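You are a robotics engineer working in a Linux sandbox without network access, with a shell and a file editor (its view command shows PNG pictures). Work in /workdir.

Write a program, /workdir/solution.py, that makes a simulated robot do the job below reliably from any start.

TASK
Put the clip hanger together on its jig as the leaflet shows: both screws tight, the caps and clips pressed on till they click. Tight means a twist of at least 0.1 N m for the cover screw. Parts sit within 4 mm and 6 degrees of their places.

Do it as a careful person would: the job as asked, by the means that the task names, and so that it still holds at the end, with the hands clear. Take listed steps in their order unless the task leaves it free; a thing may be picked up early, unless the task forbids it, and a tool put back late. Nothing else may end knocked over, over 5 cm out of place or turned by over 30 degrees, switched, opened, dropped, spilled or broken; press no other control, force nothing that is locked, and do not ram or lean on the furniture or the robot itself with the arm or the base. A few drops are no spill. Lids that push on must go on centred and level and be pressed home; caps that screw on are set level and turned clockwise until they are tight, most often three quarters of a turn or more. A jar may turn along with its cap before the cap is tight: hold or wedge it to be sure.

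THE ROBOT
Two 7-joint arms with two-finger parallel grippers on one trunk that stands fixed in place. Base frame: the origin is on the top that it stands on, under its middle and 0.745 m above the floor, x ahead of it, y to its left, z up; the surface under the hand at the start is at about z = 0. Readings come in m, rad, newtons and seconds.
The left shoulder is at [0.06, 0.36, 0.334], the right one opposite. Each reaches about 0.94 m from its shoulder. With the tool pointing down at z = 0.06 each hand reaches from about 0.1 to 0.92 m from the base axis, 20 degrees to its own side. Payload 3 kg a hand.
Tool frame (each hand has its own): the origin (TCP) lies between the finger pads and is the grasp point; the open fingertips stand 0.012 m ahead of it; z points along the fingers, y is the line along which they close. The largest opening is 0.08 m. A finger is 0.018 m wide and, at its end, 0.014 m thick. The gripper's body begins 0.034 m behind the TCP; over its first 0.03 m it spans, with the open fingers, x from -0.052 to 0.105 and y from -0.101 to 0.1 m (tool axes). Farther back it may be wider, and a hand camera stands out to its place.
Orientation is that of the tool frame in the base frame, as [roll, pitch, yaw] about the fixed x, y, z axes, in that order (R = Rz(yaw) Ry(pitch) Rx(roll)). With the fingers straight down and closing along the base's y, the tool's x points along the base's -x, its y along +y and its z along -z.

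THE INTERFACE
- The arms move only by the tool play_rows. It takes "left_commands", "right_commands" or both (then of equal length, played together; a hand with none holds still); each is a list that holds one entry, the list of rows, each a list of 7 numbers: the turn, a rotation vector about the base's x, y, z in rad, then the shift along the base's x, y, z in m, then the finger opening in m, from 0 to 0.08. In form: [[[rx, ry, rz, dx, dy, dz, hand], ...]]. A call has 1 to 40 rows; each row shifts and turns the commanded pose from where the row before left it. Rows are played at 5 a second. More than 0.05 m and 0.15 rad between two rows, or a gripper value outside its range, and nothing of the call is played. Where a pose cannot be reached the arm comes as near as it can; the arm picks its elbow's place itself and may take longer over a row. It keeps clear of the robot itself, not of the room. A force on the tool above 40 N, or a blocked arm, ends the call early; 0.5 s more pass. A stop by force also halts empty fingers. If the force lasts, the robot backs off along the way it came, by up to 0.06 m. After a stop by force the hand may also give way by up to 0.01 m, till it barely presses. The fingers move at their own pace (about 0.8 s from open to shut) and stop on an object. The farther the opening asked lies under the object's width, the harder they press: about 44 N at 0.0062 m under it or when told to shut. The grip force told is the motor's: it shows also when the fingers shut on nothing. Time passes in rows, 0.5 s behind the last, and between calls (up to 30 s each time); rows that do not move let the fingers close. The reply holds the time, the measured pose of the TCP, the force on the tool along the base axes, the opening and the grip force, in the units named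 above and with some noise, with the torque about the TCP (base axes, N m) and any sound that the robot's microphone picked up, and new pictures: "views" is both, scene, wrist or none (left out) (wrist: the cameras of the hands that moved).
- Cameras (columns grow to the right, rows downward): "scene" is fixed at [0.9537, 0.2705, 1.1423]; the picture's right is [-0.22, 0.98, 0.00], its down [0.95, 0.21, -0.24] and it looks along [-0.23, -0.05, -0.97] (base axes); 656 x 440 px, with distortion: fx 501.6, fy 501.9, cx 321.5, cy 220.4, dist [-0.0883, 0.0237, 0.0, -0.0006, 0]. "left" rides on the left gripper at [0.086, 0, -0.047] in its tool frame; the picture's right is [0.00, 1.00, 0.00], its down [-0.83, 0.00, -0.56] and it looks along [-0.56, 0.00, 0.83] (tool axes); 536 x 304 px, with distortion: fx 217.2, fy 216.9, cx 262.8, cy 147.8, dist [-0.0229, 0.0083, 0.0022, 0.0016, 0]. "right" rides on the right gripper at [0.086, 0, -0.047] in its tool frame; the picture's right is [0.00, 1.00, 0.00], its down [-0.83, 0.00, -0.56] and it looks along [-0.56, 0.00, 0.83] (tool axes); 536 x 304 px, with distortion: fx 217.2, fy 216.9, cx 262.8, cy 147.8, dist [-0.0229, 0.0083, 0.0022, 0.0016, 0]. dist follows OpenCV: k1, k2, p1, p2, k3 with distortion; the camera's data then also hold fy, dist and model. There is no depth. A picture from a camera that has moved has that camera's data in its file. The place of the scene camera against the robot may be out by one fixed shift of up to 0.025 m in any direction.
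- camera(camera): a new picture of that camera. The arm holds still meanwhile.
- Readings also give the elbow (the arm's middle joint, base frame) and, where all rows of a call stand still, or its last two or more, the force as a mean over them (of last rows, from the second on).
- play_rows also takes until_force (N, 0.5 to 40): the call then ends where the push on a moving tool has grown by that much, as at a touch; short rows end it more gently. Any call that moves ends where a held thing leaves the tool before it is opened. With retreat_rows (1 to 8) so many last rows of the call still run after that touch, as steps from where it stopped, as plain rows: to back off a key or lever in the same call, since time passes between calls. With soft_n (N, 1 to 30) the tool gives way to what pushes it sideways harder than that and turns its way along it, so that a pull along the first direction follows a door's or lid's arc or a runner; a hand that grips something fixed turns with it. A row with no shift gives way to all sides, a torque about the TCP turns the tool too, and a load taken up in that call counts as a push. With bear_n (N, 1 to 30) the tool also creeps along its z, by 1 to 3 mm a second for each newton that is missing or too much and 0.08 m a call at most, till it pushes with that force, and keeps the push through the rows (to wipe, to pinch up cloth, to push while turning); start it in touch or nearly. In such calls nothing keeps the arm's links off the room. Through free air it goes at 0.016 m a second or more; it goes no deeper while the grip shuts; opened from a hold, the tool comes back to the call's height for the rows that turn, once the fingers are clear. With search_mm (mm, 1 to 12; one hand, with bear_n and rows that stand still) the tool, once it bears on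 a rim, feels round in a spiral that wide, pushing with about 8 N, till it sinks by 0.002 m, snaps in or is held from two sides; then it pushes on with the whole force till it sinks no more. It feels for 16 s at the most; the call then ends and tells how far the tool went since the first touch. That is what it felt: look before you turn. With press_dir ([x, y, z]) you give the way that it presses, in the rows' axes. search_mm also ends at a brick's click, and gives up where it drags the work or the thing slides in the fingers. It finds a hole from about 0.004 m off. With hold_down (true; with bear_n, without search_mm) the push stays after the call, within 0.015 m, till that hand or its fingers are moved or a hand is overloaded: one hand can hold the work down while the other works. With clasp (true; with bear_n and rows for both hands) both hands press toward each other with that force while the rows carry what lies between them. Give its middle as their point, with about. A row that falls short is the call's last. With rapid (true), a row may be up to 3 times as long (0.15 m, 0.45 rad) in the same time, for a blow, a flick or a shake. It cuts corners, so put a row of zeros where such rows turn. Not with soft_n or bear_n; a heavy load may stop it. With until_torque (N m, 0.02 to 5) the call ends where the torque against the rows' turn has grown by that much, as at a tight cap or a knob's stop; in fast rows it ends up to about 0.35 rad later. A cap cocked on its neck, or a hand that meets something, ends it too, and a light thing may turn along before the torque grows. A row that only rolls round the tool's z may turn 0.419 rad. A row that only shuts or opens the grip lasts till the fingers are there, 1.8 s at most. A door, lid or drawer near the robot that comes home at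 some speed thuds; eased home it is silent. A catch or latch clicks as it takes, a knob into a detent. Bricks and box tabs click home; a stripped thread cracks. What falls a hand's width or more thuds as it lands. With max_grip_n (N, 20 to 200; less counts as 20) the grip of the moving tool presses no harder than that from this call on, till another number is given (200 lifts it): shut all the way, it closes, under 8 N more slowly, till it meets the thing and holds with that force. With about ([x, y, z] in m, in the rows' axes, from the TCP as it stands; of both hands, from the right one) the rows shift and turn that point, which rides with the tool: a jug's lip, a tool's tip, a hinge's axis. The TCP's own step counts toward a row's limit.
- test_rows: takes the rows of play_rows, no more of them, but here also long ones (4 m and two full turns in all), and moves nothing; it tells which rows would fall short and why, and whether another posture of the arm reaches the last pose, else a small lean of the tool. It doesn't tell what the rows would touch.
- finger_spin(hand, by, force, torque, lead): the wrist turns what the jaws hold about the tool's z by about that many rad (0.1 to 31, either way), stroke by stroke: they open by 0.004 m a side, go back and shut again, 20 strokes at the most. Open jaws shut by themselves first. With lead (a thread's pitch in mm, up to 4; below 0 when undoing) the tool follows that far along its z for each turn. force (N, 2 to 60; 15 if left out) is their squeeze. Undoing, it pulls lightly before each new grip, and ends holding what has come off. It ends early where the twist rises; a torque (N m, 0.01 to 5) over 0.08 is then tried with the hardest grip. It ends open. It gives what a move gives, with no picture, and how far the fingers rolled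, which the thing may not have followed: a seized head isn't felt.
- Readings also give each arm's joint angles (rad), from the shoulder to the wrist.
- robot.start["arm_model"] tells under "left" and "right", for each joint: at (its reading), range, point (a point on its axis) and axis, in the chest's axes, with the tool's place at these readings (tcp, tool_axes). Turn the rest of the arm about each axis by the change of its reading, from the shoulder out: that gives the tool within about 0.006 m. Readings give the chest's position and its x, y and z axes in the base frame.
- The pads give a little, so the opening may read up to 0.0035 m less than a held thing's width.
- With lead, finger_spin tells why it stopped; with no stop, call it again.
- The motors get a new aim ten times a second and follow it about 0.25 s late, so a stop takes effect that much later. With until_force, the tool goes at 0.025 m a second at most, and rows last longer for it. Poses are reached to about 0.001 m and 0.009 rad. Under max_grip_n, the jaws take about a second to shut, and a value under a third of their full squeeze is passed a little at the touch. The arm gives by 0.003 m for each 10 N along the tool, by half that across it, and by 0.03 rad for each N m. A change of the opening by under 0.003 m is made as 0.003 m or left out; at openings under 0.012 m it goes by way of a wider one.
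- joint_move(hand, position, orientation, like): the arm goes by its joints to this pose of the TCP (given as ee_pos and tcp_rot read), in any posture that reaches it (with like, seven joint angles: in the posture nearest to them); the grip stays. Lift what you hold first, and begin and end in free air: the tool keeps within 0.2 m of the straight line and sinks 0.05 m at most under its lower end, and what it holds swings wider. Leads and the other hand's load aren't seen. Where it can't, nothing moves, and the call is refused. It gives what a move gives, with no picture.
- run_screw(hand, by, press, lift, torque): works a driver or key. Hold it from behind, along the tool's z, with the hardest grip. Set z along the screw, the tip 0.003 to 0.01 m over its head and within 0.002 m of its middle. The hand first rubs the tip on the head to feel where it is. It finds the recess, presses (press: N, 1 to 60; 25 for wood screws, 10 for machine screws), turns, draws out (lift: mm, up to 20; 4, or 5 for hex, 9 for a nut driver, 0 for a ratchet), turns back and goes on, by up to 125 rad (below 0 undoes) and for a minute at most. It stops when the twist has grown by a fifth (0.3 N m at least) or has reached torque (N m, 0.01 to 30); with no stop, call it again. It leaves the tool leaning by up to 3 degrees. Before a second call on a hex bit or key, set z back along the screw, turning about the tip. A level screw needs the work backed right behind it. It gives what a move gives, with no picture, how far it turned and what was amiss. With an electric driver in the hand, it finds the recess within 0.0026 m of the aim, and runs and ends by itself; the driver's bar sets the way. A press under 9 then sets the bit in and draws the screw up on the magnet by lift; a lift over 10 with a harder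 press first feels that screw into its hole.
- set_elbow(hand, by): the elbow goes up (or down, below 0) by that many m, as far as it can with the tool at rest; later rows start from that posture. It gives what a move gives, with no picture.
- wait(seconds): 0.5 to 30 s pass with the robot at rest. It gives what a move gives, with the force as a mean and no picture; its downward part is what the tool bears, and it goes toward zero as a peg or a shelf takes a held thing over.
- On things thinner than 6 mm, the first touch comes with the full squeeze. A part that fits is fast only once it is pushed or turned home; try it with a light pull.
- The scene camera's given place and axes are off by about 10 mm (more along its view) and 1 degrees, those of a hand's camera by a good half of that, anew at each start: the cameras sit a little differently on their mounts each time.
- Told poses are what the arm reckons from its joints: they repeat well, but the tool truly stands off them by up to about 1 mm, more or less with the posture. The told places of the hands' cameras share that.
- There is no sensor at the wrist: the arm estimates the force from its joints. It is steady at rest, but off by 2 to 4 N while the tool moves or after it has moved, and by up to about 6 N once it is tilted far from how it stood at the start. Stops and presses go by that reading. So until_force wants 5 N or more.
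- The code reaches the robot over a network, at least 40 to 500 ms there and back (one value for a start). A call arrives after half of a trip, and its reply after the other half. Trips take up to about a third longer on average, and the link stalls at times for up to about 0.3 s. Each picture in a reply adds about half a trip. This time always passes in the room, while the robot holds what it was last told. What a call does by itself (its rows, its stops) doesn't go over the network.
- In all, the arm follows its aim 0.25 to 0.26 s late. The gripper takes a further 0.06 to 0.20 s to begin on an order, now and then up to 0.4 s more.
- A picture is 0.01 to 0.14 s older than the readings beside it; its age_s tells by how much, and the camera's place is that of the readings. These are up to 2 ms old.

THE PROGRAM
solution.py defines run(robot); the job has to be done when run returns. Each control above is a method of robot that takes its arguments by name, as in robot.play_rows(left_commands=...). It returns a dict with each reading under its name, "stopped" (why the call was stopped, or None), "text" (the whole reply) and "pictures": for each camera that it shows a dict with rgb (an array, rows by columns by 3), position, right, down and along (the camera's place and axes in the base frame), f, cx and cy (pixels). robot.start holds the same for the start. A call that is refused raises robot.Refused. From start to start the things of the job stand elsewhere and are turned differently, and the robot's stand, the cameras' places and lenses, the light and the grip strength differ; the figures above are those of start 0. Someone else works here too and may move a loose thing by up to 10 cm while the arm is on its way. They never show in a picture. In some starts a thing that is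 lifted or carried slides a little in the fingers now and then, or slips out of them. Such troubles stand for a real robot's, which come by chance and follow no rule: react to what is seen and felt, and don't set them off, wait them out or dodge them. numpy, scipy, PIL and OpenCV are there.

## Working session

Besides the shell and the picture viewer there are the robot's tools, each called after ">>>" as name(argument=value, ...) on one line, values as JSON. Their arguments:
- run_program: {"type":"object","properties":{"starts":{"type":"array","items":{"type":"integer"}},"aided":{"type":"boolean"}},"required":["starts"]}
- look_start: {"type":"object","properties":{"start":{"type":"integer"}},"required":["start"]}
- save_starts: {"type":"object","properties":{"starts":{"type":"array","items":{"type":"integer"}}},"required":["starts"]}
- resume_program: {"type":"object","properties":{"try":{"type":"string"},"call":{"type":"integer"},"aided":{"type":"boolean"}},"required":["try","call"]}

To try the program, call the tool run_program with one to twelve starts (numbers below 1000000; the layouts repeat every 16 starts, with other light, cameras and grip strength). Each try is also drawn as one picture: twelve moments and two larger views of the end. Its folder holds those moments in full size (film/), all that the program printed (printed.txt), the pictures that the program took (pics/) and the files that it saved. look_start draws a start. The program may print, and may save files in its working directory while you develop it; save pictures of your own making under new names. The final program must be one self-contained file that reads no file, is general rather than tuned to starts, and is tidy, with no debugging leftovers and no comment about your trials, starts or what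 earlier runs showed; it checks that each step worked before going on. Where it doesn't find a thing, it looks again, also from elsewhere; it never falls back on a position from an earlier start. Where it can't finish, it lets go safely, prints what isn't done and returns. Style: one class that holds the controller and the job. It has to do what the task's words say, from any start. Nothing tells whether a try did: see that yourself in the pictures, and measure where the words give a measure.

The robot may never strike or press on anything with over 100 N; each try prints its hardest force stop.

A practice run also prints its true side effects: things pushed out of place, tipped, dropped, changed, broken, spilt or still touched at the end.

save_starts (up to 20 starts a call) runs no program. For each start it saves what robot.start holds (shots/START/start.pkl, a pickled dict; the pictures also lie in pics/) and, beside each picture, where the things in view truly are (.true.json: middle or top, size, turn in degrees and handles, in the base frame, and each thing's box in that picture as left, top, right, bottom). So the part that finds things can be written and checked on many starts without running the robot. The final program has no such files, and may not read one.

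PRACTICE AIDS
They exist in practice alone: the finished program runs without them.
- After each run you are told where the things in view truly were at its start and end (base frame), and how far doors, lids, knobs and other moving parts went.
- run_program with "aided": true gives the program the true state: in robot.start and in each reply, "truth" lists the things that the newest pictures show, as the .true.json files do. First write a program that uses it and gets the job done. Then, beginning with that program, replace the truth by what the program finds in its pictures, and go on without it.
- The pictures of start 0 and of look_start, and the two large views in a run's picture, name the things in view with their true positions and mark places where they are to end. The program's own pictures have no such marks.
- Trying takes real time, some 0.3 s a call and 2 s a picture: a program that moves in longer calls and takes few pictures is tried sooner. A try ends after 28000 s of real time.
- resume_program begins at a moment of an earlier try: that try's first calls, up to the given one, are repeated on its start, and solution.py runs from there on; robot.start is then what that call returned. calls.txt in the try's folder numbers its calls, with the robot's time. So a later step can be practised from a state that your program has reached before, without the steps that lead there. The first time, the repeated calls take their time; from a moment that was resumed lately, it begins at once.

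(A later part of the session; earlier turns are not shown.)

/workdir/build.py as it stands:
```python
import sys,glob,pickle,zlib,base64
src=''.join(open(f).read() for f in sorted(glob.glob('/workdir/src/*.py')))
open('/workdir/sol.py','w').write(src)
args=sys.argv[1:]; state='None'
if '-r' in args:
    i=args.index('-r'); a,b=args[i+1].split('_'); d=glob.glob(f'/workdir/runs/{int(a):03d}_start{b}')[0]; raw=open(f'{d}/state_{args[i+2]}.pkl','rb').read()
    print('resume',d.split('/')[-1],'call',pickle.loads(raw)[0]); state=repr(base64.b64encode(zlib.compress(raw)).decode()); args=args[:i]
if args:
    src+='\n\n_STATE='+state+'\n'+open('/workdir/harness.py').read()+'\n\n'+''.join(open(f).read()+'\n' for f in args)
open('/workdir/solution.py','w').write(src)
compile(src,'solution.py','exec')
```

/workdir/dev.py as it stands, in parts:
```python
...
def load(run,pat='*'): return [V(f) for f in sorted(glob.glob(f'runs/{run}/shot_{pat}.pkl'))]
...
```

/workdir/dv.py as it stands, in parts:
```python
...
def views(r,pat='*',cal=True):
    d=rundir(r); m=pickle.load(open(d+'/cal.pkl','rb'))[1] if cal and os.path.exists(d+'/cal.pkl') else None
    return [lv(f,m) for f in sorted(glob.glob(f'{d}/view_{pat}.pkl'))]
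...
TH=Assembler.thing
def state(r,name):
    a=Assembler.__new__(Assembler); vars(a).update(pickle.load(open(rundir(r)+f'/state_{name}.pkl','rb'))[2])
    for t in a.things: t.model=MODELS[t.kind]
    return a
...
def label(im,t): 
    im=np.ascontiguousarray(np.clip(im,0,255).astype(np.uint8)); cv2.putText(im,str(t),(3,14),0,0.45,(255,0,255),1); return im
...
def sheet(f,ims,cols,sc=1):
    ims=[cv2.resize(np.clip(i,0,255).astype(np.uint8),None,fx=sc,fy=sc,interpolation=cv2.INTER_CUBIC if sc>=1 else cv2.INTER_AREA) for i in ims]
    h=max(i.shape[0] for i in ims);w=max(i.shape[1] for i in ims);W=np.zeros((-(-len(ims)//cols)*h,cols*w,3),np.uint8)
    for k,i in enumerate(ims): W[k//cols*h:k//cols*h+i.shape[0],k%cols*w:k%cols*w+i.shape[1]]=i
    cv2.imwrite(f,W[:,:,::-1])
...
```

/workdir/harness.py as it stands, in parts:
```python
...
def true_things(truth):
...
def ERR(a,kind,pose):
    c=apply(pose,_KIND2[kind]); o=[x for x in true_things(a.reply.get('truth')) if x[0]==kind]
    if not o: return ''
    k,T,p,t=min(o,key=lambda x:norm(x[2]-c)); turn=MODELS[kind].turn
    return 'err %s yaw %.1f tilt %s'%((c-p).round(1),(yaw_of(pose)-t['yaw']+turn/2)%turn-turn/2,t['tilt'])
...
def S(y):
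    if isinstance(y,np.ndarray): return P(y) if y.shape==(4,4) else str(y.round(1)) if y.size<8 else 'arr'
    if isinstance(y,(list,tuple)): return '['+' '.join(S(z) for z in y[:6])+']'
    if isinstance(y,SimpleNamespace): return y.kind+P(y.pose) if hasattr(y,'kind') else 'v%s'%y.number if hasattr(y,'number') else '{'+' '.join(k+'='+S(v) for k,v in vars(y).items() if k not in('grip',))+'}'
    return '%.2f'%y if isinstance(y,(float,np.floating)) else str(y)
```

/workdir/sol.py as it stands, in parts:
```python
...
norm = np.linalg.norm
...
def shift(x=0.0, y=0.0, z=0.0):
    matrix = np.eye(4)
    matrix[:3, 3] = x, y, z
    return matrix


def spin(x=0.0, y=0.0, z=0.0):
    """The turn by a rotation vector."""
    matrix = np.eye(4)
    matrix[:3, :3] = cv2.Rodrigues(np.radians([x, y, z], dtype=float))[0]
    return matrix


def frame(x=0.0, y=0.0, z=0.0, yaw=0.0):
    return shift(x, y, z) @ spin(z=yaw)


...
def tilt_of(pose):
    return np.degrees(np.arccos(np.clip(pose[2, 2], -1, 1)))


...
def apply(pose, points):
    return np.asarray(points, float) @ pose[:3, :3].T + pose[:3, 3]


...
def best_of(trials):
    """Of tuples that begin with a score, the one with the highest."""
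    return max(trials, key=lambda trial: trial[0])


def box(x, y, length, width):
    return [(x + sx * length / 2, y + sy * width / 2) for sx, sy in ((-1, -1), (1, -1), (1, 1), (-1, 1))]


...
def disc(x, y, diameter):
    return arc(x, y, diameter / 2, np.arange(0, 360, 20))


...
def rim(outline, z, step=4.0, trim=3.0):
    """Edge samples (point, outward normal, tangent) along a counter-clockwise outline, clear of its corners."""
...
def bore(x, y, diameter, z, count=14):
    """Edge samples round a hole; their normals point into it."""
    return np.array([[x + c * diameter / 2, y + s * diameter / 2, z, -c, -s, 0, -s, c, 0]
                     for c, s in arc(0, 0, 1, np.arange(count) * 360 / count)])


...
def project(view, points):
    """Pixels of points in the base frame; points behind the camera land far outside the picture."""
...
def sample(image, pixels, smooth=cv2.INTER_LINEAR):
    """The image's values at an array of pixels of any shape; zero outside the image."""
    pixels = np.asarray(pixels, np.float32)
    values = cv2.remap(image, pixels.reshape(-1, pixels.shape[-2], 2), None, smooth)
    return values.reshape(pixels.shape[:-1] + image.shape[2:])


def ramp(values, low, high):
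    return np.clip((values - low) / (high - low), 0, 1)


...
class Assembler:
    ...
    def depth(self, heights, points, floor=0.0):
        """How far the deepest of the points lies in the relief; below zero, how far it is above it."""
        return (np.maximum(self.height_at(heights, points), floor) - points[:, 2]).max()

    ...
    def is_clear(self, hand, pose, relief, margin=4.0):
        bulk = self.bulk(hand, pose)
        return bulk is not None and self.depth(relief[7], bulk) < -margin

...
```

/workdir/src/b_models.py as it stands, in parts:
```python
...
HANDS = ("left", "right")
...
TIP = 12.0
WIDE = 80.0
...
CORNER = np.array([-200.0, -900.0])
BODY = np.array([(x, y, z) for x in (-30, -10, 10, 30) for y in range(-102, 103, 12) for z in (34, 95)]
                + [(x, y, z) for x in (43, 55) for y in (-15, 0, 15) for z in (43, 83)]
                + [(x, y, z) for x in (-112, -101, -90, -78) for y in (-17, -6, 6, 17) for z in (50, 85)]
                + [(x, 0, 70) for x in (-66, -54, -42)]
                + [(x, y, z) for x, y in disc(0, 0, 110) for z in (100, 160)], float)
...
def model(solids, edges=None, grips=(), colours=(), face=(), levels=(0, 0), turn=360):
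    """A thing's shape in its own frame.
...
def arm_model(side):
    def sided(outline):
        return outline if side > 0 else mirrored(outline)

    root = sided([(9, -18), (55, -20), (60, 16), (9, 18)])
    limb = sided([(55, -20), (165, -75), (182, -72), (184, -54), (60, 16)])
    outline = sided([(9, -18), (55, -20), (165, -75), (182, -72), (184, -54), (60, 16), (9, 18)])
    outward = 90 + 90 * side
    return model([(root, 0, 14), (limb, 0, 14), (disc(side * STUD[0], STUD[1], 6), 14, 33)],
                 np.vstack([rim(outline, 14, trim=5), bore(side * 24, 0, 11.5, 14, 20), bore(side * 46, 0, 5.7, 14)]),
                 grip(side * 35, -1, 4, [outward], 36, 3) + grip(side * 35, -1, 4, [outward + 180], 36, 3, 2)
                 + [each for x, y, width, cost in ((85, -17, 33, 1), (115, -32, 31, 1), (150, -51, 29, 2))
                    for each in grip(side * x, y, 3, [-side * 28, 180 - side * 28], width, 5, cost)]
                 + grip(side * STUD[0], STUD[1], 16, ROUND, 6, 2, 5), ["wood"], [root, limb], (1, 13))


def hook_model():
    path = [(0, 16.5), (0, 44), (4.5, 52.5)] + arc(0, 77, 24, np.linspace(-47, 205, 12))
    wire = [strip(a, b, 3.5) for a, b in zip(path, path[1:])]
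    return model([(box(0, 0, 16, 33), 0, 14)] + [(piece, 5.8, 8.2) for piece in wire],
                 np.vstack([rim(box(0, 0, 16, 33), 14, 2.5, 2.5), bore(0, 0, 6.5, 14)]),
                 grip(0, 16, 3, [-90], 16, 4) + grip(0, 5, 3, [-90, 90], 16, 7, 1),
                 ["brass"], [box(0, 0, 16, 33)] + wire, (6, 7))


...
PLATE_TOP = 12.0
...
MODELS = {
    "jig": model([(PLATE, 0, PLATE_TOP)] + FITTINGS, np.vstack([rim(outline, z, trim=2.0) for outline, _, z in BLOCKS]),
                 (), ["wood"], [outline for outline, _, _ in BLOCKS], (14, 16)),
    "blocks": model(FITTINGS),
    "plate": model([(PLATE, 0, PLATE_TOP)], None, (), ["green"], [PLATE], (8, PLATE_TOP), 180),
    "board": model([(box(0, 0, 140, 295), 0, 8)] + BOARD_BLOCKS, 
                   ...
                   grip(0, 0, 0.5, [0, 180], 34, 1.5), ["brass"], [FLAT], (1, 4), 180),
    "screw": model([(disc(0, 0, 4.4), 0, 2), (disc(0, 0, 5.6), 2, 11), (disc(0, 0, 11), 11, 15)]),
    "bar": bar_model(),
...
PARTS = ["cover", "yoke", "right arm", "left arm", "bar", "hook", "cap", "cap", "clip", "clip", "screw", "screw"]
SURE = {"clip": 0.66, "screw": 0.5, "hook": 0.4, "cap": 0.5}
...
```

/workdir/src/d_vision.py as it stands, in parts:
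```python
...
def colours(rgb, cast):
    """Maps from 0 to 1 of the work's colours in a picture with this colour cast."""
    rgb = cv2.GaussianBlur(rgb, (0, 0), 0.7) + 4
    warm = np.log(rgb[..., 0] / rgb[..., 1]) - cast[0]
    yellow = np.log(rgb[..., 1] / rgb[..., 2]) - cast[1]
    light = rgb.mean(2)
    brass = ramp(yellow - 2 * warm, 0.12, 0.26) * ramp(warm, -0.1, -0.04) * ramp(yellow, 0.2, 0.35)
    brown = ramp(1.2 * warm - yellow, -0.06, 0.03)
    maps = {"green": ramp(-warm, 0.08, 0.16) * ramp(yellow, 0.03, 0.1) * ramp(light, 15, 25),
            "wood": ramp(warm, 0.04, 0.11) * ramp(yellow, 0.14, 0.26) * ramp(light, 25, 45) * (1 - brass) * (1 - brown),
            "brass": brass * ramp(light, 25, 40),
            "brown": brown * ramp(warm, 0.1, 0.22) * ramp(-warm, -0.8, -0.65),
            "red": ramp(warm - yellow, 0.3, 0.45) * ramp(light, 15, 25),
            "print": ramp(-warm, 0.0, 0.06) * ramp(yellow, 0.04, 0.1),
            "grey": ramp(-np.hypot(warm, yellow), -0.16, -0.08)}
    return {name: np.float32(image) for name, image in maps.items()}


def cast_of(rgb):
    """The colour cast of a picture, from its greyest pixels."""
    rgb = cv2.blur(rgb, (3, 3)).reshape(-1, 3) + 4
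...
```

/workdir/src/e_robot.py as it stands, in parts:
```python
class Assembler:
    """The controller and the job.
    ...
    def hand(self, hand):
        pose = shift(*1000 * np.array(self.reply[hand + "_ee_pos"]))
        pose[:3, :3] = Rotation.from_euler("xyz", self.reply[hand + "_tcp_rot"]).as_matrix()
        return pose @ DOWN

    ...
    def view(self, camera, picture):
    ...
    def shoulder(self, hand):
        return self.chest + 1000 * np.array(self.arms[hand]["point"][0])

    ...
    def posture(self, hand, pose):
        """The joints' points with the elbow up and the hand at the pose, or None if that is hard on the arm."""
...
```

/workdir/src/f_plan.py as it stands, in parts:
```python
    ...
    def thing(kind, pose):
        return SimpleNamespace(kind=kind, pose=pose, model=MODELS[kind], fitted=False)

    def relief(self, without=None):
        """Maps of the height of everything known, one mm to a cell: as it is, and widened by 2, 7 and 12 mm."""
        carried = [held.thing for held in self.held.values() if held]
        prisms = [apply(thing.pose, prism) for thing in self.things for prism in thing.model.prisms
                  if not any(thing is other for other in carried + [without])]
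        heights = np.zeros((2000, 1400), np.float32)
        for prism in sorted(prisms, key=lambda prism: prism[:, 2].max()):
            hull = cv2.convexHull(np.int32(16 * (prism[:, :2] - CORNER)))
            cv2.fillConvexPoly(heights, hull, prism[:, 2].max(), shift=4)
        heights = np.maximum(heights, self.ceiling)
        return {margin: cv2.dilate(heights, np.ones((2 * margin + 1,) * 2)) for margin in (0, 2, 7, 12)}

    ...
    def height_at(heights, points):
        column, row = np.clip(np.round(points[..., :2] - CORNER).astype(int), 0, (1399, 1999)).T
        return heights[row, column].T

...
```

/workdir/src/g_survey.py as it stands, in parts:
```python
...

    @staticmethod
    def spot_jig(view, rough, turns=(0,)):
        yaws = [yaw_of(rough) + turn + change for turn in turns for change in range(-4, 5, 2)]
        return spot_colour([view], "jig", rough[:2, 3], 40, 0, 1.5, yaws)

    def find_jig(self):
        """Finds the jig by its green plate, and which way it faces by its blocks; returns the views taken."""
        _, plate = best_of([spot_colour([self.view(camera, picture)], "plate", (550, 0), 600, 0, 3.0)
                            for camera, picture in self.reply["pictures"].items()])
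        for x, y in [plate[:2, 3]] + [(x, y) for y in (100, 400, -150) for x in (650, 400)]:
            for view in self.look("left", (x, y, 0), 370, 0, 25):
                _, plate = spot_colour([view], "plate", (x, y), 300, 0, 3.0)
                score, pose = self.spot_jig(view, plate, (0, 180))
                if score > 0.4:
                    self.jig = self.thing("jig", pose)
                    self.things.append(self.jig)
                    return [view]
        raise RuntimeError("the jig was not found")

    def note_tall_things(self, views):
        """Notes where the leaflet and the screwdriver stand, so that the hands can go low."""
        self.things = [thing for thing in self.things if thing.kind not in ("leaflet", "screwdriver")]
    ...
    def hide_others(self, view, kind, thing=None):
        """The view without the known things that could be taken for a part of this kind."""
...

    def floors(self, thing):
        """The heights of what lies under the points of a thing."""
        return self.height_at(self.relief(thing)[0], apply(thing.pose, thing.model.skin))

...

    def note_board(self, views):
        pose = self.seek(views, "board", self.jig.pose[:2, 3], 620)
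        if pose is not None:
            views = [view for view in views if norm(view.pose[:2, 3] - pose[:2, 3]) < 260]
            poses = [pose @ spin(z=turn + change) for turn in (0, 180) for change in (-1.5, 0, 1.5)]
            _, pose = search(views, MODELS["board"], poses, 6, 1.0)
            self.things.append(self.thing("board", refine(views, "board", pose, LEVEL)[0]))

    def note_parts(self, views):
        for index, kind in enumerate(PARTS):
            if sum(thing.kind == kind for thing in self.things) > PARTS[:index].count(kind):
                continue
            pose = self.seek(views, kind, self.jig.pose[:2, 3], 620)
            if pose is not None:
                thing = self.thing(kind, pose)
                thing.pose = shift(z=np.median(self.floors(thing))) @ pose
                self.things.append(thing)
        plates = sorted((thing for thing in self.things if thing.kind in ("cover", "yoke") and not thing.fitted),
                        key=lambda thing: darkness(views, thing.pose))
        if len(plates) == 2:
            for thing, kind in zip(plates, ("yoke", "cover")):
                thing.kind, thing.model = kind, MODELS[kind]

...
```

View /workdir/v/a.png

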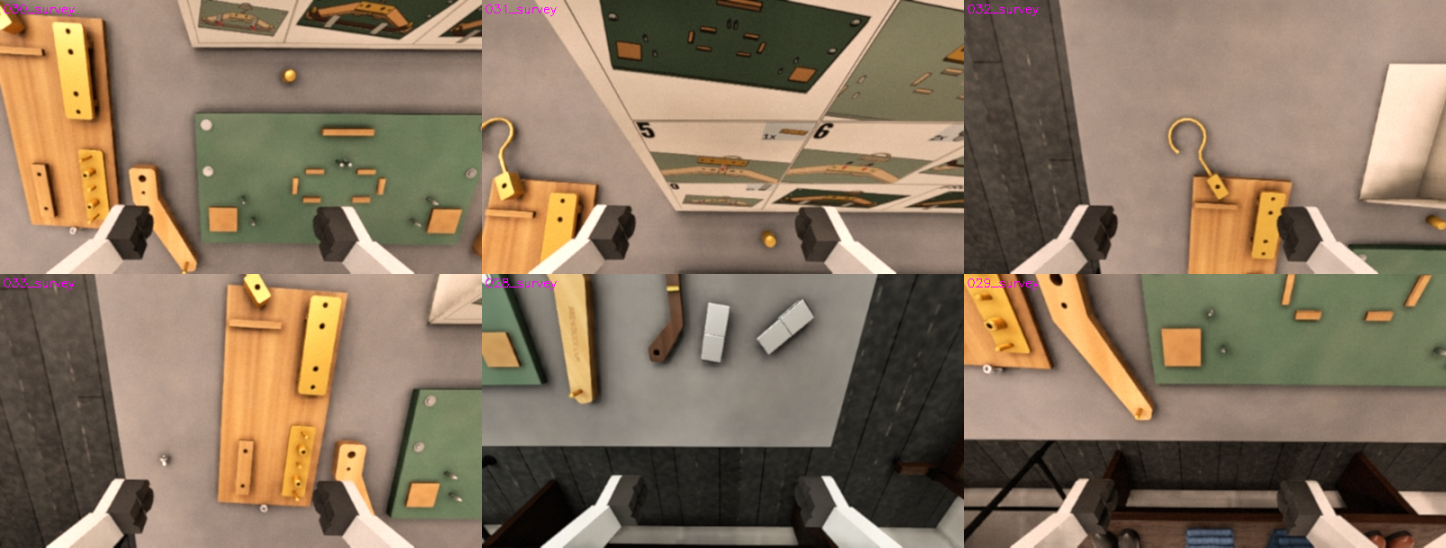

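```bash
cd /workdir && cat > t5.py <<'E'
exec(open('dv.py').read())
ims=[]
for r,p in(('10_6','029*'),('10_6','030*'),('10_6','033*'),('10_6','028*'),('10_2','030*'),('10_2','029*')):
    v=views(r,p)[0]; ims+=[label(v.raw.copy(),r+' '+str(v.cast.round(2))),255*np.dstack([v.maps['wood'],v.maps['brass'],v.maps['brown']])]
sheet('v/a.png',ims,4,0.7)
a=state('10_6','prep')
for p in('029*','030*','033*','028*'):
  v=views('10_6',p)[0]
  for k,T,_,t in true_things(v.truth):
    q={'left arm':(-100,-25,14),'right arm':(100,-25,14),'cover':(0,0,5),'yoke':(12,10,4),'board':(-20,20,8)}.get(k)
    if q:
        c=sample(cv2.blur(v.rgb,(3,3)),project(v,apply(T,[[q]])))[0,0]+4
        if c.sum()>20: print(p,k,c.round(),(-np.diff(np.log(c))-v.cast).round(2))
E
python3 t5.py
```

```text
029* yoke [258. 197.  83.] [0.12 0.75]
029* left arm [257. 180.  98.] [0.21 0.5 ]
030* yoke [232. 172.  73.] [0.15 0.74]
030* left arm [257. 180.  98.] [0.21 0.5 ]
030* cover [258. 221. 105.] [0.01 0.63]
030* board [243. 171. 100.] [0.2  0.43]
033* yoke [248. 178.  69.] [0.18 0.83]
033* left arm [259. 242. 223.] [-0.08 -0.03]
033* cover [258. 206.  88.] [0.08 0.73]
033* board [253. 180. 105.] [0.19 0.43]
028* right arm [219. 172. 106.] [0.2  0.41]
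```

View /workdir/v/a.png

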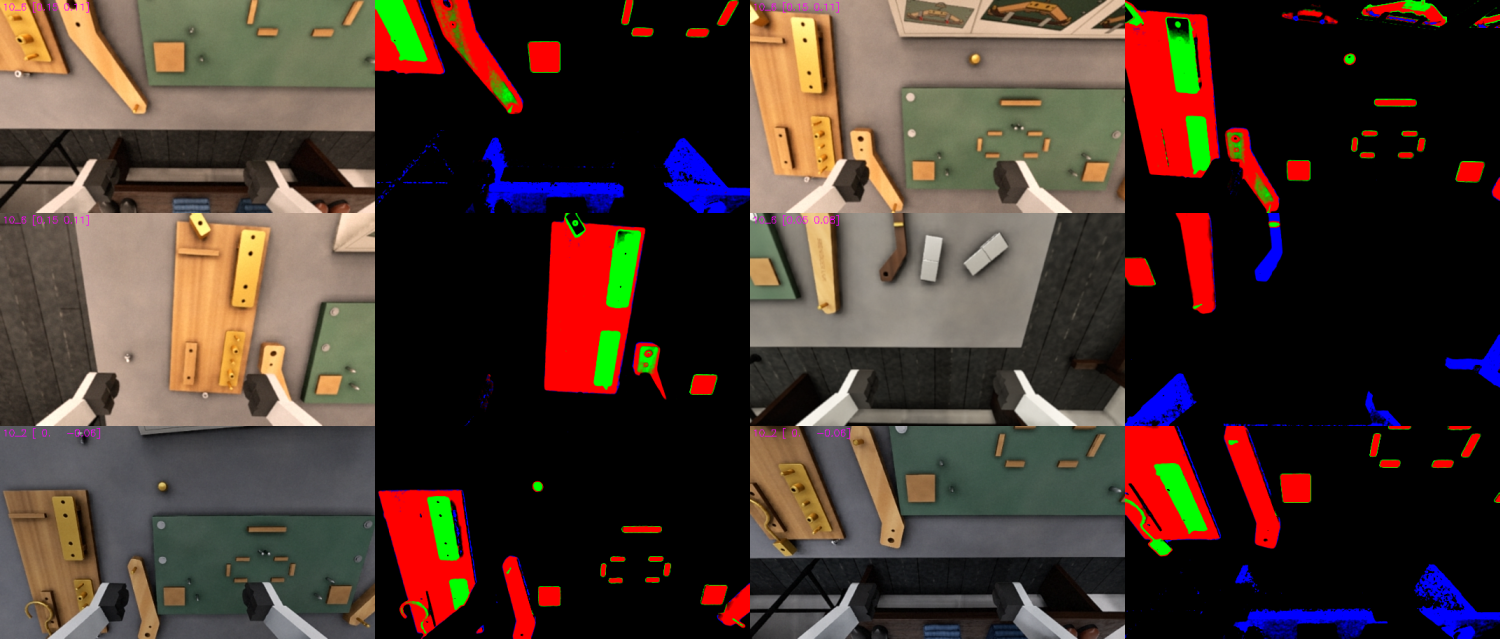

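>>> save_starts(starts=[100,101,102,103,104,105,106,107,108,109,110,111,112,113,114,115,116,117,118,119])

```text
shots/100: start.pkl, pics/000_scene.true.json, pics/000_right.true.json, pics/000_left.true.json
shots/101: start.pkl, pics/000_scene.true.json, pics/000_right.true.json, pics/000_left.true.json
shots/102: start.pkl, pics/000_scene.true.json, pics/000_right.true.json, pics/000_left.true.json
shots/103: start.pkl, pics/000_scene.true.json, pics/000_right.true.json, pics/000_left.true.json
shots/104: start.pkl, pics/000_scene.true.json, pics/000_right.true.json, pics/000_left.true.json
shots/105: start.pkl, pics/000_scene.true.json, pics/000_right.true.json, pics/000_left.true.json
shots/106: start.pkl, pics/000_scene.true.json, pics/000_right.true.json, pics/000_left.true.json
shots/107: start.pkl, pics/000_scene.true.json, pics/000_right.true.json, pics/000_left.true.json
shots/108: start.pkl, pics/000_scene.true.json, pics/000_right.true.json, pics/000_left.true.json
shots/109: start.pkl, pics/000_scene.true.json, pics/000_right.true.json, pics/000_left.true.json
shots/110: start.pkl, pics/000_scene.true.json, pics/000_right.true.json, pics/000_left.true.json
shots/111: start.pkl, pics/000_scene.true.json, pics/000_right.true.json, pics/000_left.true.json
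shots/112: start.pkl, pics/000_scene.true.json, pics/000_right.true.json, pics/000_left.true.json
shots/113: start.pkl, pics/000_scene.true.json, pics/000_right.true.json, pics/000_left.true.json
shots/114: start.pkl, pics/000_scene.true.json, pics/000_right.true.json, pics/000_left.true.json
shots/115: start.pkl, pics/000_scene.true.json, pics/000_right.true.json, pics/000_left.true.json
shots/116: start.pkl, pics/000_scene.true.json, pics/000_right.true.json, pics/000_left.true.json
shots/117: start.pkl, pics/000_scene.true.json, pics/000_right.true.json, pics/000_left.true.json
shots/118: start.pkl, pics/000_scene.true.json, pics/000_right.true.json, pics/000_left.true.json
shots/119: start.pkl, pics/000_scene.true.json, pics/000_right.true.json, pics/000_left.true.json
```

>>> save_starts(starts=[120,121,122,123,124,125,126,127,128,129,130,131,132,133,134,135,136,137,138,139])

```text
shots/120: start.pkl, pics/000_scene.true.json, pics/000_right.true.json, pics/000_left.true.json
shots/121: start.pkl, pics/000_scene.true.json, pics/000_right.true.json, pics/000_left.true.json
shots/122: start.pkl, pics/000_scene.true.json, pics/000_right.true.json, pics/000_left.true.json
shots/123: start.pkl, pics/000_scene.true.json, pics/000_right.true.json, pics/000_left.true.json
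shots/124: start.pkl, pics/000_scene.true.json, pics/000_right.true.json, pics/000_left.true.json
shots/125: start.pkl, pics/000_scene.true.json, pics/000_right.true.json, pics/000_left.true.json
shots/126: start.pkl, pics/000_scene.true.json, pics/000_right.true.json, pics/000_left.true.json
shots/127: start.pkl, pics/000_scene.true.json, pics/000_right.true.json, pics/000_left.true.json
shots/128: start.pkl, pics/000_scene.true.json, pics/000_right.true.json, pics/000_left.true.json
shots/129: start.pkl, pics/000_scene.true.json, pics/000_right.true.json, pics/000_left.true.json
shots/130: start.pkl, pics/000_scene.true.json, pics/000_right.true.json, pics/000_left.true.json
shots/131: start.pkl, pics/000_scene.true.json, pics/000_right.true.json, pics/000_left.true.json
shots/132: start.pkl, pics/000_scene.true.json, pics/000_right.true.json, pics/000_left.true.json
shots/133: start.pkl, pics/000_scene.true.json, pics/000_right.true.json, pics/000_left.true.json
shots/134: start.pkl, pics/000_scene.true.json, pics/000_right.true.json, pics/000_left.true.json
shots/135: start.pkl, pics/000_scene.true.json, pics/000_right.true.json, pics/000_left.true.json
shots/136: start.pkl, pics/000_scene.true.json, pics/000_right.true.json, pics/000_left.true.json
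shots/137: start.pkl, pics/000_scene.true.json, pics/000_right.true.json, pics/000_left.true.json
shots/138: start.pkl, pics/000_scene.true.json, pics/000_right.true.json, pics/000_left.true.json
shots/139: start.pkl, pics/000_scene.true.json, pics/000_right.true.json, pics/000_left.true.json
```

```bash
cd /workdir && cat > t5.py <<'E'
exec(open('dv.py').read())
import json
rows=[]
for n in list(range(16))+list(range(100,140)):
    class R: start=pickle.load(open(f'shots/{n}/start.pkl','rb'))
    a=Assembler(R)
    for c in HANDS:
        v=a.view(c,R.start['pictures'][c]); rows.append((n,c,v,true_things(json.load(open(f'shots/{n}/pics/000_{c}.true.json')))))
lev=[np.percentile(v.rgb[...,0],70) for _,_,v,_ in rows]
o=np.argsort(lev); print(np.round(np.percentile(lev,[0,5,25,50,75,95,100])))
C=np.array([v.cast for _,_,v,_ in rows]); print(np.percentile(C,[0,5,50,95,100],axis=0).round(2).T)
nz=[np.median(np.abs(v.rgb[...,1]-cv2.medianBlur(v.rgb[...,1].copy(),3)))+np.abs(cv2.Laplacian(v.rgb[...,1].copy(),-1)).mean() for _,_,v,_ in rows]; q=np.argsort(nz)
ims=[]
for i in list(o[:3])+list(o[-5:])+[q[0],q[-1]]:
    n,c,v,_=rows[i]; ims+=[label(v.rgb.copy(),f'{n}{c} {v.cast.round(2)}'),255*np.dstack([v.maps['wood'],v.maps['brass']+.4*v.maps['green'],v.maps['brown']])]
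sheet('v/a.png',ims,4,0.7)
E
python3 t5.py
```

```text
[ 67.  81.  93. 100. 109. 124. 159.]
[[-0.09 -0.06 -0.    0.06  0.15]
 [-0.1  -0.07  0.01  0.06  0.11]]
```

View /workdir/v/a.png

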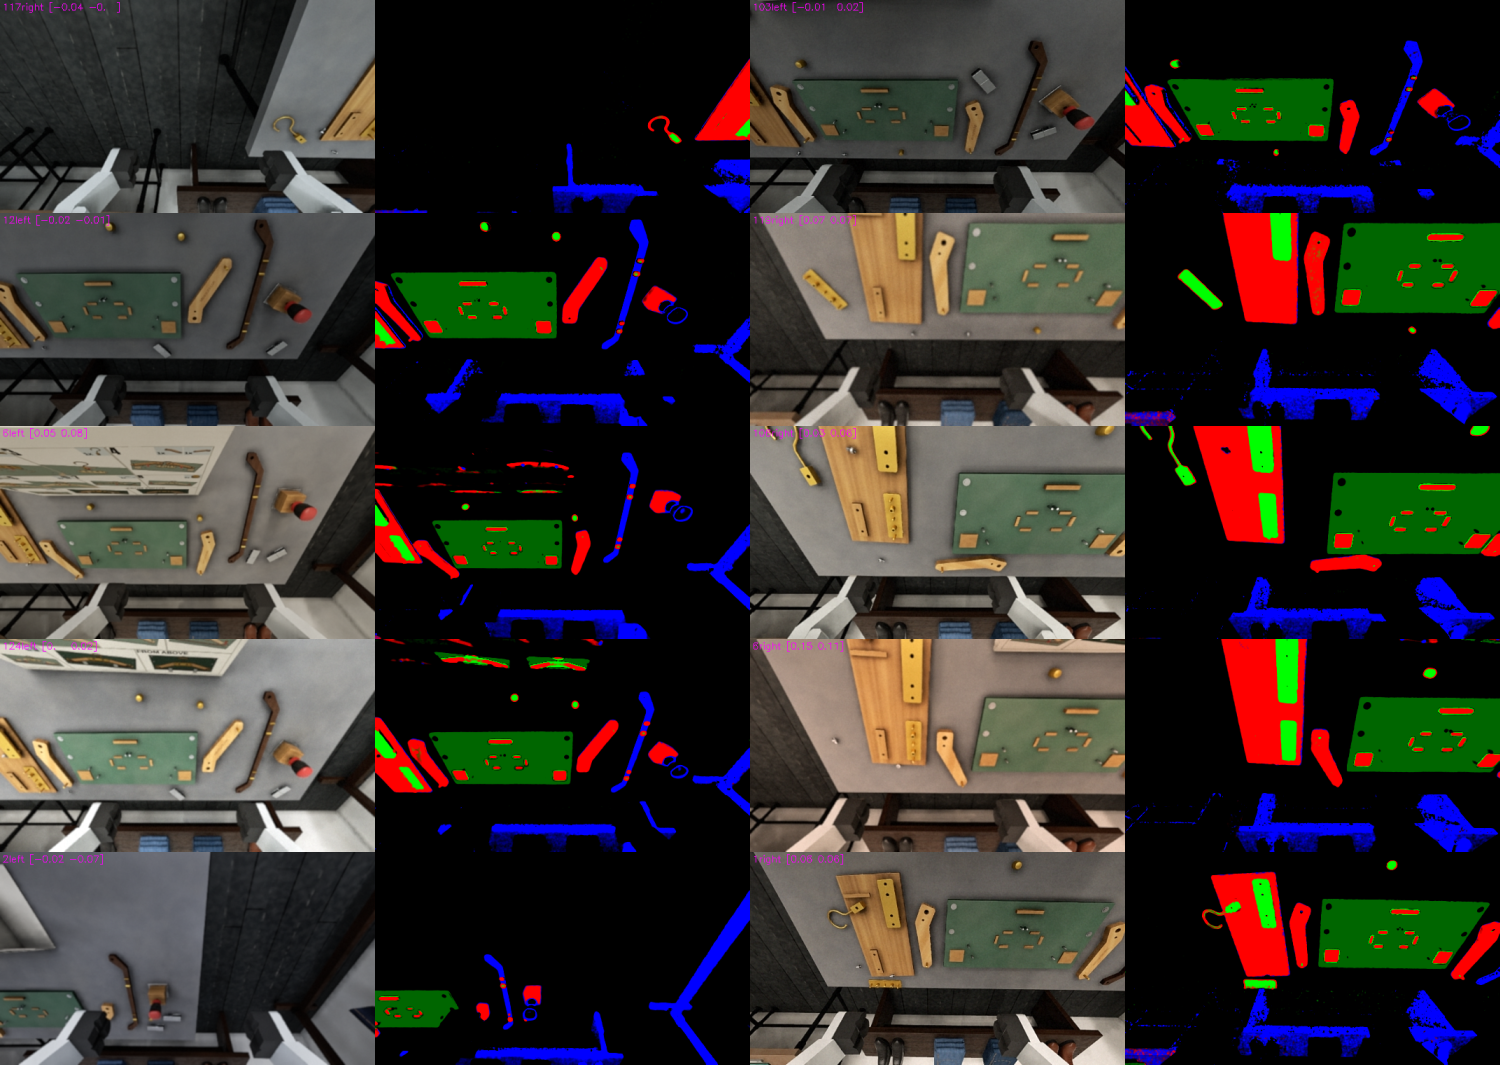

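```bash
cd /workdir && python3 - <<'E'
s=open('src/d_vision.py').read()
old=s[s.index('    light = rgb.mean(2)\n'):s.index('    return {name: np.float32')]
new='''    light = rgb.mean(2)
    warm = np.maximum(warm, 0.19 * ramp(rgb[..., 0], 240, 255) * ramp(yellow, 0.15, 0.3) - (rgb[..., 0] < 240))
    brass = ramp(yellow - 2 * warm + ramp(rgb[..., 1], 220, 245), 0.12, 0.26) * ramp(warm, -0.1, -0.04)
    brass *= ramp(yellow, 0.2, 0.35) * ramp(light, 25, 40)
    brown = ramp(1.2 * warm - yellow, -0.06, 0.03)
    wood = np.float32(ramp(warm, 0.04, 0.11) * ramp(yellow, 0.14, 0.26) * ramp(light, 25, 45) * (1 - brown))
    maps = {"green": ramp(-warm, 0.08, 0.16) * ramp(yellow, 0.03, 0.1) * ramp(light, 15, 25),
            "wood": wood * (1 - brass),
            "brass": brass,
            "wire": cv2.morphologyEx(wood, cv2.MORPH_TOPHAT, np.ones((7, 7))),
            "brown": brown * ramp(warm, 0.1, 0.22) * ramp(-warm, -0.8, -0.65),
            "red": ramp(warm - yellow, 0.3, 0.45) * ramp(light, 15, 25),
            "print": ramp(-warm, 0.0, 0.06) * ramp(yellow, 0.04, 0.1),
            "grey": ramp(-np.hypot(warm, yellow), -0.16, -0.08)}
'''
s=s.replace(old,new)
open('src/d_vision.py','w').write(s)
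s=open('src/b_models.py').read()
s=s.replace('["wood"], [root, limb]','["wood", "brass"], [root, limb]').replace('["brass"], [box(0, 0, 16, 33)] + wire','["brass", "wire"], [box(0, 0, 16, 33)] + wire')
open('src/b_models.py','w').write(s)
s=open('src/g_survey.py').read()
a=s.index('    def floors('); b=s.index('    def note_board(')
s=s[:a]+'''    def floors(self, kind, pose):
        """The heights on which a part may lie there: those of the table, the board or the jig's plate."""
        grounds = [thing for thing in self.things if thing.kind in ("jig", "board")]
        heights = self.height_at(self.heights(grounds), apply(pose, MODELS[kind].skin))
        floors = {0.0 if height < 4 else 8.0 if height < 10 or height > 16.9 and height < 19 else PLATE_TOP
                  for height in heights}
        return sorted(floors | {18.0} if 8 in floors and kind in ("cover", "yoke") else floors)

    def seek(self, views, kind, centre, reach, thing=None):
        """The rough pose of the thing, or of another part of its kind than those known, or None."""
        views = [self.hide_others(view, kind, thing) for view in views]
        if not views:
            return None
        score, pose = spot(views, kind, centre, reach, 0 if thing is None else min(thing.pose[2, 3], 18))
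        if kind != "board":
            middle = apply(pose, MODELS[kind].middle)
            score, pose = best_of([spot(views, kind, middle, 15, floor) for floor in self.floors(kind, pose)])
        return pose if score > SURE.get(kind, 0.52) else None

'''+s[b:]
s=s.replace('''                thing = self.thing(kind, pose)
                thing.pose = shift(z=np.median(self.floors(thing))) @ pose
                self.things.append(thing)
''','''                self.things.append(self.thing(kind, pose))
''')
open('src/g_survey.py','w').write(s)
s=open('src/f_plan.py').read()
a=s.index('    def relief('); b=s.index('    @staticmethod\n    def height_at')
s=s[:a]+'''    @staticmethod
    def heights(things):
        """A map of how high the things stand, one mm to a cell."""
        prisms = [apply(thing.pose, prism) for thing in things for prism in thing.model.prisms]
        heights = np.zeros((2000, 1400), np.float32)
        for prism in sorted(prisms, key=lambda prism: prism[:, 2].max()):
            hull = cv2.convexHull(np.int32(16 * (prism[:, :2] - CORNER)))
            cv2.fillConvexPoly(heights, hull, prism[:, 2].max(), shift=4)
        return heights

    def lying(self, without=None):
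        """The known things that are in no hand."""
        apart = [held.thing for held in self.held.values() if held] + [without]
        return [thing for thing in self.things if not any(thing is other for other in apart)]

    def relief(self, without=None):
        """The height of all that lies about: as it is, and widened by 2, 7 and 12 mm."""
        heights = np.maximum(self.heights(self.lying(without)), self.ceiling)
        return {margin: cv2.dilate(heights, np.ones((2 * margin + 1,) * 2)) for margin in (0, 2, 7, 12)}

'''+s[b:]
open('src/f_plan.py','w').write(s)
E
python3 build.py; cat > t5.py <<'E'
exec(open('dv.py').read())
_s=spot; last=[]
def spot(*x):
    r=_s(*x); last.append(r[0]); return r
_k=Assembler.seek
def seek(self,v,k,*x):
    last.clear(); r=_k(self,v,k,*x); sc[len(sc)]=(k,max(last[1:] or last)); return r
Assembler.seek=seek
for r in sys.argv[1:]:
    a=state(r,'prep'); V=views(r,'*survey')[:12]; t0=time.time(); sc={}
    a.things=[t for t in a.things if t.kind not in PARTS+['board']]; a.note_board(V); a.note_parts(V)
    a.reply={'truth':[t for v in V for t in v.truth['things']] if isinstance(V[0].truth,dict) else [t for v in V for t in v.truth]}
    print(r,round(time.time()-t0),' '.join('%.2f'%s for k,s in sc.values()),'; '.join(t.kind[:5]+' '+ERR(a,t.kind,t.pose)[4:].split(' yaw')[0] for t in a.things if t.kind in PARTS))
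E
python3 t5.py 10_6 10_9 10_2 10_11
```

```text
10_6 26 0.91 0.96 0.95 0.77 0.77 0.78 0.88 0.75 0.75 0.96 0.95 1.23 0.79 yoke [ 0.   0.2 -0.5]; cover [-0.2  0.1 -0.5]; right [ 1.3 -0.4 -0.5]; left  [ 1.3  0.6 -0.5]; bar [ 2.1 -0.7 -0.5]; hook [-0.7  0.7  5. ]; cap [-0.3 -0.1  0. ]; cap [ 0.7 -1.1  0. ]; clip [-1.5 -0.2  0. ]; clip [ 1.5 -2.5  0. ]; screw [-0.1 -0.6  4.3]; screw [-3.1  0.4  0.3]
10_9 25 0.92 0.96 0.95 0.78 0.74 0.79 0.74 0.81 0.78 0.95 0.95 1.35 1.16 yoke [-1.2  0.4 -0.5]; cover [-0.4  0.2 -0.5]; right [ 0.1 -0.3 -0.5]; left  [ 0.1 -3.3 -0.5]; bar [-0.2  0.5 -0.5]; hook [-0.4 -0.6 -3. ]; cap [ 0.4 -1.   0. ]; cap [-0.6  0.   0. ]; clip [-0.6 -1.4  0. ]; clip [-0.1 -1.5  0. ]; screw [ 1.5 -1.5  0.3]; screw [-2.9 -2.2  0.3]
10_2 25 0.90 0.94 0.95 0.82 0.83 0.77 0.74 0.77 0.76 0.95 0.94 1.48 1.11 yoke [ 0.4 -0.6 -0.5]; cover [ 0.2 -0.8 -0.5]; right [ 1.7 -1.3 -0.5]; left  [ 1.7 -1.3 -0.5]; bar [ 0.4  0.4 -0.5]; hook [ 1.6 -0.  -2. ]; cap [0. 0. 0.]; cap [1. 0. 0.]; clip [ 0.3 -0.8 -0. ]; clip [ 0.5 -2.6 -0. ]; screw [ 1.5 -7.   0.3]; screw [-3.4 -3.1  0.3]
10_11 26 0.81 0.81 0.95 0.84 0.87 0.79 0.91 0.78 0.69 0.93 0.91 1.06 0.99 yoke [-1.  -2.6  0.5]; cover [ 0.9 -0.8 -0.5]; right [ 0.4  0.7 -0.5]; left  [ 0.4 -1.3 -0.5]; bar [-0.9 -0.5 -0.5]; hook [ 0.4 -1.2  2. ]; cap [ 0.7 -0.9  0. ]; cap [-2.3  0.1  0. ]; clip [-1.9 -0.8  0. ]; clip [-2.6  0.5  0. ]; screw [-4.5 -2.6  0.3]; screw [-0.1 -3.2  0.3]
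```

```bash
cd /workdir && python3 - <<'E'
s=open('src/b_models.py').read()
s=s.replace('width, 5, cost)]','width, 6.5, cost)]')
s=s.replace('''np.vstack([rim(box(0, 0, 16, 33), 14, 2.5, 2.5), bore(0, 0, 6.5, 14)]),''','''np.vstack([rim(box(0, 0, 16, 33), 14, 2.5, 2.5), bore(0, 0, 6.5, 14)]
                           + [edge for piece in wire for edge in rim(piece, 7, 7, 2) if abs(edge[6:] @ [*(piece[1] - piece[0]), 0]) > 1]),''')
s=s.replace('''    "screw": model([(disc(0, 0, 4.4), 0, 2), (disc(0, 0, 5.6), 2, 11), (disc(0, 0, 11), 11, 15)]),''','''    "screw": model([(disc(0, 0, 4.4), 0, 2), (disc(0, 0, 5.6), 2, 11), (disc(0, 0, 11), 11, 15)], turn=1),''')
open('src/b_models.py','w').write(s)
E
cat > src/h_pick.py <<'E'

    # ------------------------------------------------------------ taking and carrying

    def holds(self, thing):
        """The ways to hold a thing, cheapest first: the hand's pose in its frame, with an opening and a cost."""
        holds = []
        for grip in thing.model.grips:
            for lean in (0, -10, 10, -20, 20, -30, 30):
                for rise in (0, grip.slack / 2, grip.slack):
                    corner = 9 * np.sin(np.radians(abs(lean)))
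                    pose = grip.pose @ shift(z=rise + corner) @ spin(y=lean) @ shift(z=TIP)
                    holds += [SimpleNamespace(pose=pose, width=grip.width, opening=min(grip.width + spare, WIDE),
                                              suits=not grip.cost and not lean,
                                              cost=grip.cost + abs(lean) / 10 + rise / 5 + 8 / spare)
                              for spare in (14, 7)]
        return sorted(holds, key=lambda hold: hold.cost)

    def has_room(self, pose, hold, relief):
        fingers = np.vstack([self.fingers(hold.opening), self.fingers(hold.width)])
        return self.depth(relief[2], apply(pose, fingers)) < 0 and self.depth(relief[7], apply(pose, BODY)) < -4

    def can_reach(self, hand, pose, relief):
        return self.is_clear(hand, pose, relief) and self.posture(hand, shift(z=45) @ pose) is not None

    def plan(self, thing, seats, hands=HANDS, direct=False, relief=None):
        """The best way to take the thing, or None; seat is set if the hand can go on to fit it there."""
        relief = relief or self.relief(thing)
        best = None
        for hold in self.holds(thing):
            pose = thing.pose @ hold.pose
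            if best and hold.cost >= best.cost or direct and not hold.suits or not self.has_room(pose, hold, relief):
                continue
            for hand in hands:
                if self.can_reach(hand, pose, relief):
                    seat = next((seat for seat in seats if hold.suits
                                 and self.can_reach(hand, seat @ hold.pose, relief)), None)
                    cost = hold.cost + 4 * (seat is None)
                    cost += norm(pose[:2, 3] - self.shoulder(hand)[:2]) / 1000
                    if (not best or cost < best.cost) and not (direct and seat is None):
                        best = SimpleNamespace(hand=hand, hold=hold, seat=seat, cost=cost)
        return best
E
python3 build.py; cat > t6.py <<'E'
exec(open('dv.py').read())
import json
SEATS={'yoke':[shift(z=12)],'hook':[shift(z=16)],'left arm':[shift(z=16)],'right arm':[shift(z=16)],'cover':[shift(z=30)],'bar':[shift(0,-59,30)],'cap':[frame(-166,-59,42,y) for y in(0,90,180,270)],'clip':[shift(-85,-87,30)]}
for n in range(16):
    class R: start=pickle.load(open(f'shots/{n}/start.pkl','rb'))
    a=Assembler(R); a.ceiling=0.; S={}
    for m in [n]+[q for q in range(100,140) if q%16==n]:
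      for c in('scene','left','right'):
        for k,T,p,t in true_things(json.load(open(f'shots/{m}/pics/000_{c}.true.json'))):
            if k!='screw' and not any(k==kk and norm(p-np.array(pp))<15 for kk,pp in S): S[k,tuple(p)]=T
    J=frame(665,170,0,90) if n!=9 else frame(415,20,0,90)
    if n==9: S['leaflet',0]=frame(194,-58,0,88)@shift(0,-96); S['screwdriver',0]=shift(209,469)
    a.jig=TH('jig',J); a.things+=[a.jig]+[TH(k,shift(z=max(0,-T[2,3]) if k=='hook' else round(T[2,3]-.3)-T[2,3])@T) for (k,_),T in S.items()]
    o=[]; t0=time.time()
    for t in a.things:
        if t.kind in SEATS:
            p=a.plan(t,[J@s for s in SEATS[t.kind]])
            o.append(t.kind[:4]+(':NONE' if p is None else ':%s%s%.1f/%d'%(p.hand[0],'*' if p.seat is not None else '',p.hold.cost,tilt_of(p.hold.pose))))
    print(n,' '.join(o),round(time.time()-t0))
E
python3 t6.py
```

```text
0 yoke:r2.6/10 hook:r*0.6/0 left:l*0.6/0 righ:l*0.6/0 cove:l*0.6/0 bar:l*0.6/0 cap:r*0.6/0 clip:l2.6/19 cap:l*0.6/0 clip:l2.4/10 5
1 yoke:r1.6/0 hook:NONE left:r*0.6/0 righ:l*0.6/0 cove:l*0.6/0 bar:l*0.6/0 cap:l*0.6/0 clip:l*0.6/0 cap:l*0.6/0 clip:l*0.6/0 4
2 yoke:r0.6/0 hook:r*0.6/0 left:r1.6/10 righ:l*0.6/0 cove:l*0.6/0 bar:l2.6/0 cap:r*0.6/0 clip:l*0.6/0 cap:l*0.6/0 clip:l1.6/10 5
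3 yoke:r0.6/0 hook:r*0.6/0 left:r*0.6/0 righ:l*0.6/0 cove:r0.6/0 bar:l*0.6/0 cap:r1.6/10 clip:l*0.6/0 cap:l*0.6/0 clip:l*0.6/0 6
4 yoke:r0.6/0 hook:r*0.6/0 left:l2.6/10 righ:l*0.6/0 cove:l*0.6/0 bar:l3.6/10 cap:r*0.6/0 clip:l2.6/19 cap:l*0.6/0 clip:l2.6/0 7
5 yoke:r0.6/0 hook:r*0.6/0 left:r6.6/10 righ:l*0.6/0 cove:l*0.6/0 bar:l*0.6/0 cap:r*1.1/0 clip:l*0.6/0 cap:r*0.6/0 clip:l*0.6/0 6
6 yoke:r0.6/0 hook:r*1.4/0 left:r*0.6/0 righ:l*0.6/0 cove:r0.6/0 bar:l1.6/10 cap:l1.6/10 clip:l*0.6/0 cap:l*0.6/0 clip:l*0.6/0 4
7 yoke:r0.6/0 hook:r*0.6/0 left:r*1.1/0 righ:l*0.6/0 cove:l*0.6/0 bar:l2.6/0 cap:l*0.6/0 clip:l2.6/0 cap:l*0.6/0 clip:l*0.6/0 4
8 yoke:r0.6/0 hook:r1.6/10 left:r6.6/10 righ:l*0.6/0 cove:l*0.6/0 bar:l*0.6/0 cap:r*0.6/0 clip:l*0.6/0 cap:l1.6/10 clip:l2.6/0 7
9 yoke:r*0.6/0 hook:NONE left:l0.6/0 righ:l*0.6/0 cove:l*0.6/0 bar:l*0.6/0 cap:l*0.6/0 clip:l*0.6/0 cap:l2.6/19 clip:NONE 3
10 yoke:l*0.6/0 hook:r*0.6/0 left:r6.6/10 righ:l1.6/0 cove:l*0.6/0 bar:l*0.6/0 cap:l*0.6/0 clip:l*0.6/0 cap:l*0.6/0 clip:l2.6/0 5
11 yoke:r0.7/0 hook:r*0.6/0 left:l7.6/19 righ:l*0.6/0 cove:l*0.6/0 bar:l4.6/19 cap:r*0.6/0 clip:l*0.6/0 cap:l*0.6/0 clip:l*0.6/0 9
12 yoke:r0.6/0 hook:r*0.6/0 left:r*0.6/0 righ:l*1.1/0 cove:l*0.6/0 bar:l4.6/19 cap:r*0.6/0 clip:l1.6/10 cap:l*1.1/0 clip:l*0.6/0 4
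13 yoke:r2.6/10 hook:r*0.6/0 left:r*0.6/0 righ:l1.6/0 cove:l*0.6/0 bar:l2.6/0 cap:l*0.6/0 clip:l*0.6/0 cap:r*1.1/0 clip:l2.6/0 5
14 yoke:l*0.6/0 hook:r*1.0/0 left:r*0.6/0 righ:l*0.6/0 cove:l*0.6/0 bar:l*0.6/0 cap:l*0.6/0 clip:l2.6/19 cap:l*0.6/0 clip:l*0.6/0 1
15 yoke:r0.6/0 hook:r*0.6/0 left:r2.6/0 righ:l2.1/0 cove:l*0.6/0 bar:l*0.6/0 cap:r*0.6/0 clip:l*0.6/0 cap:l*0.6/0 clip:l*0.6/0 7
```

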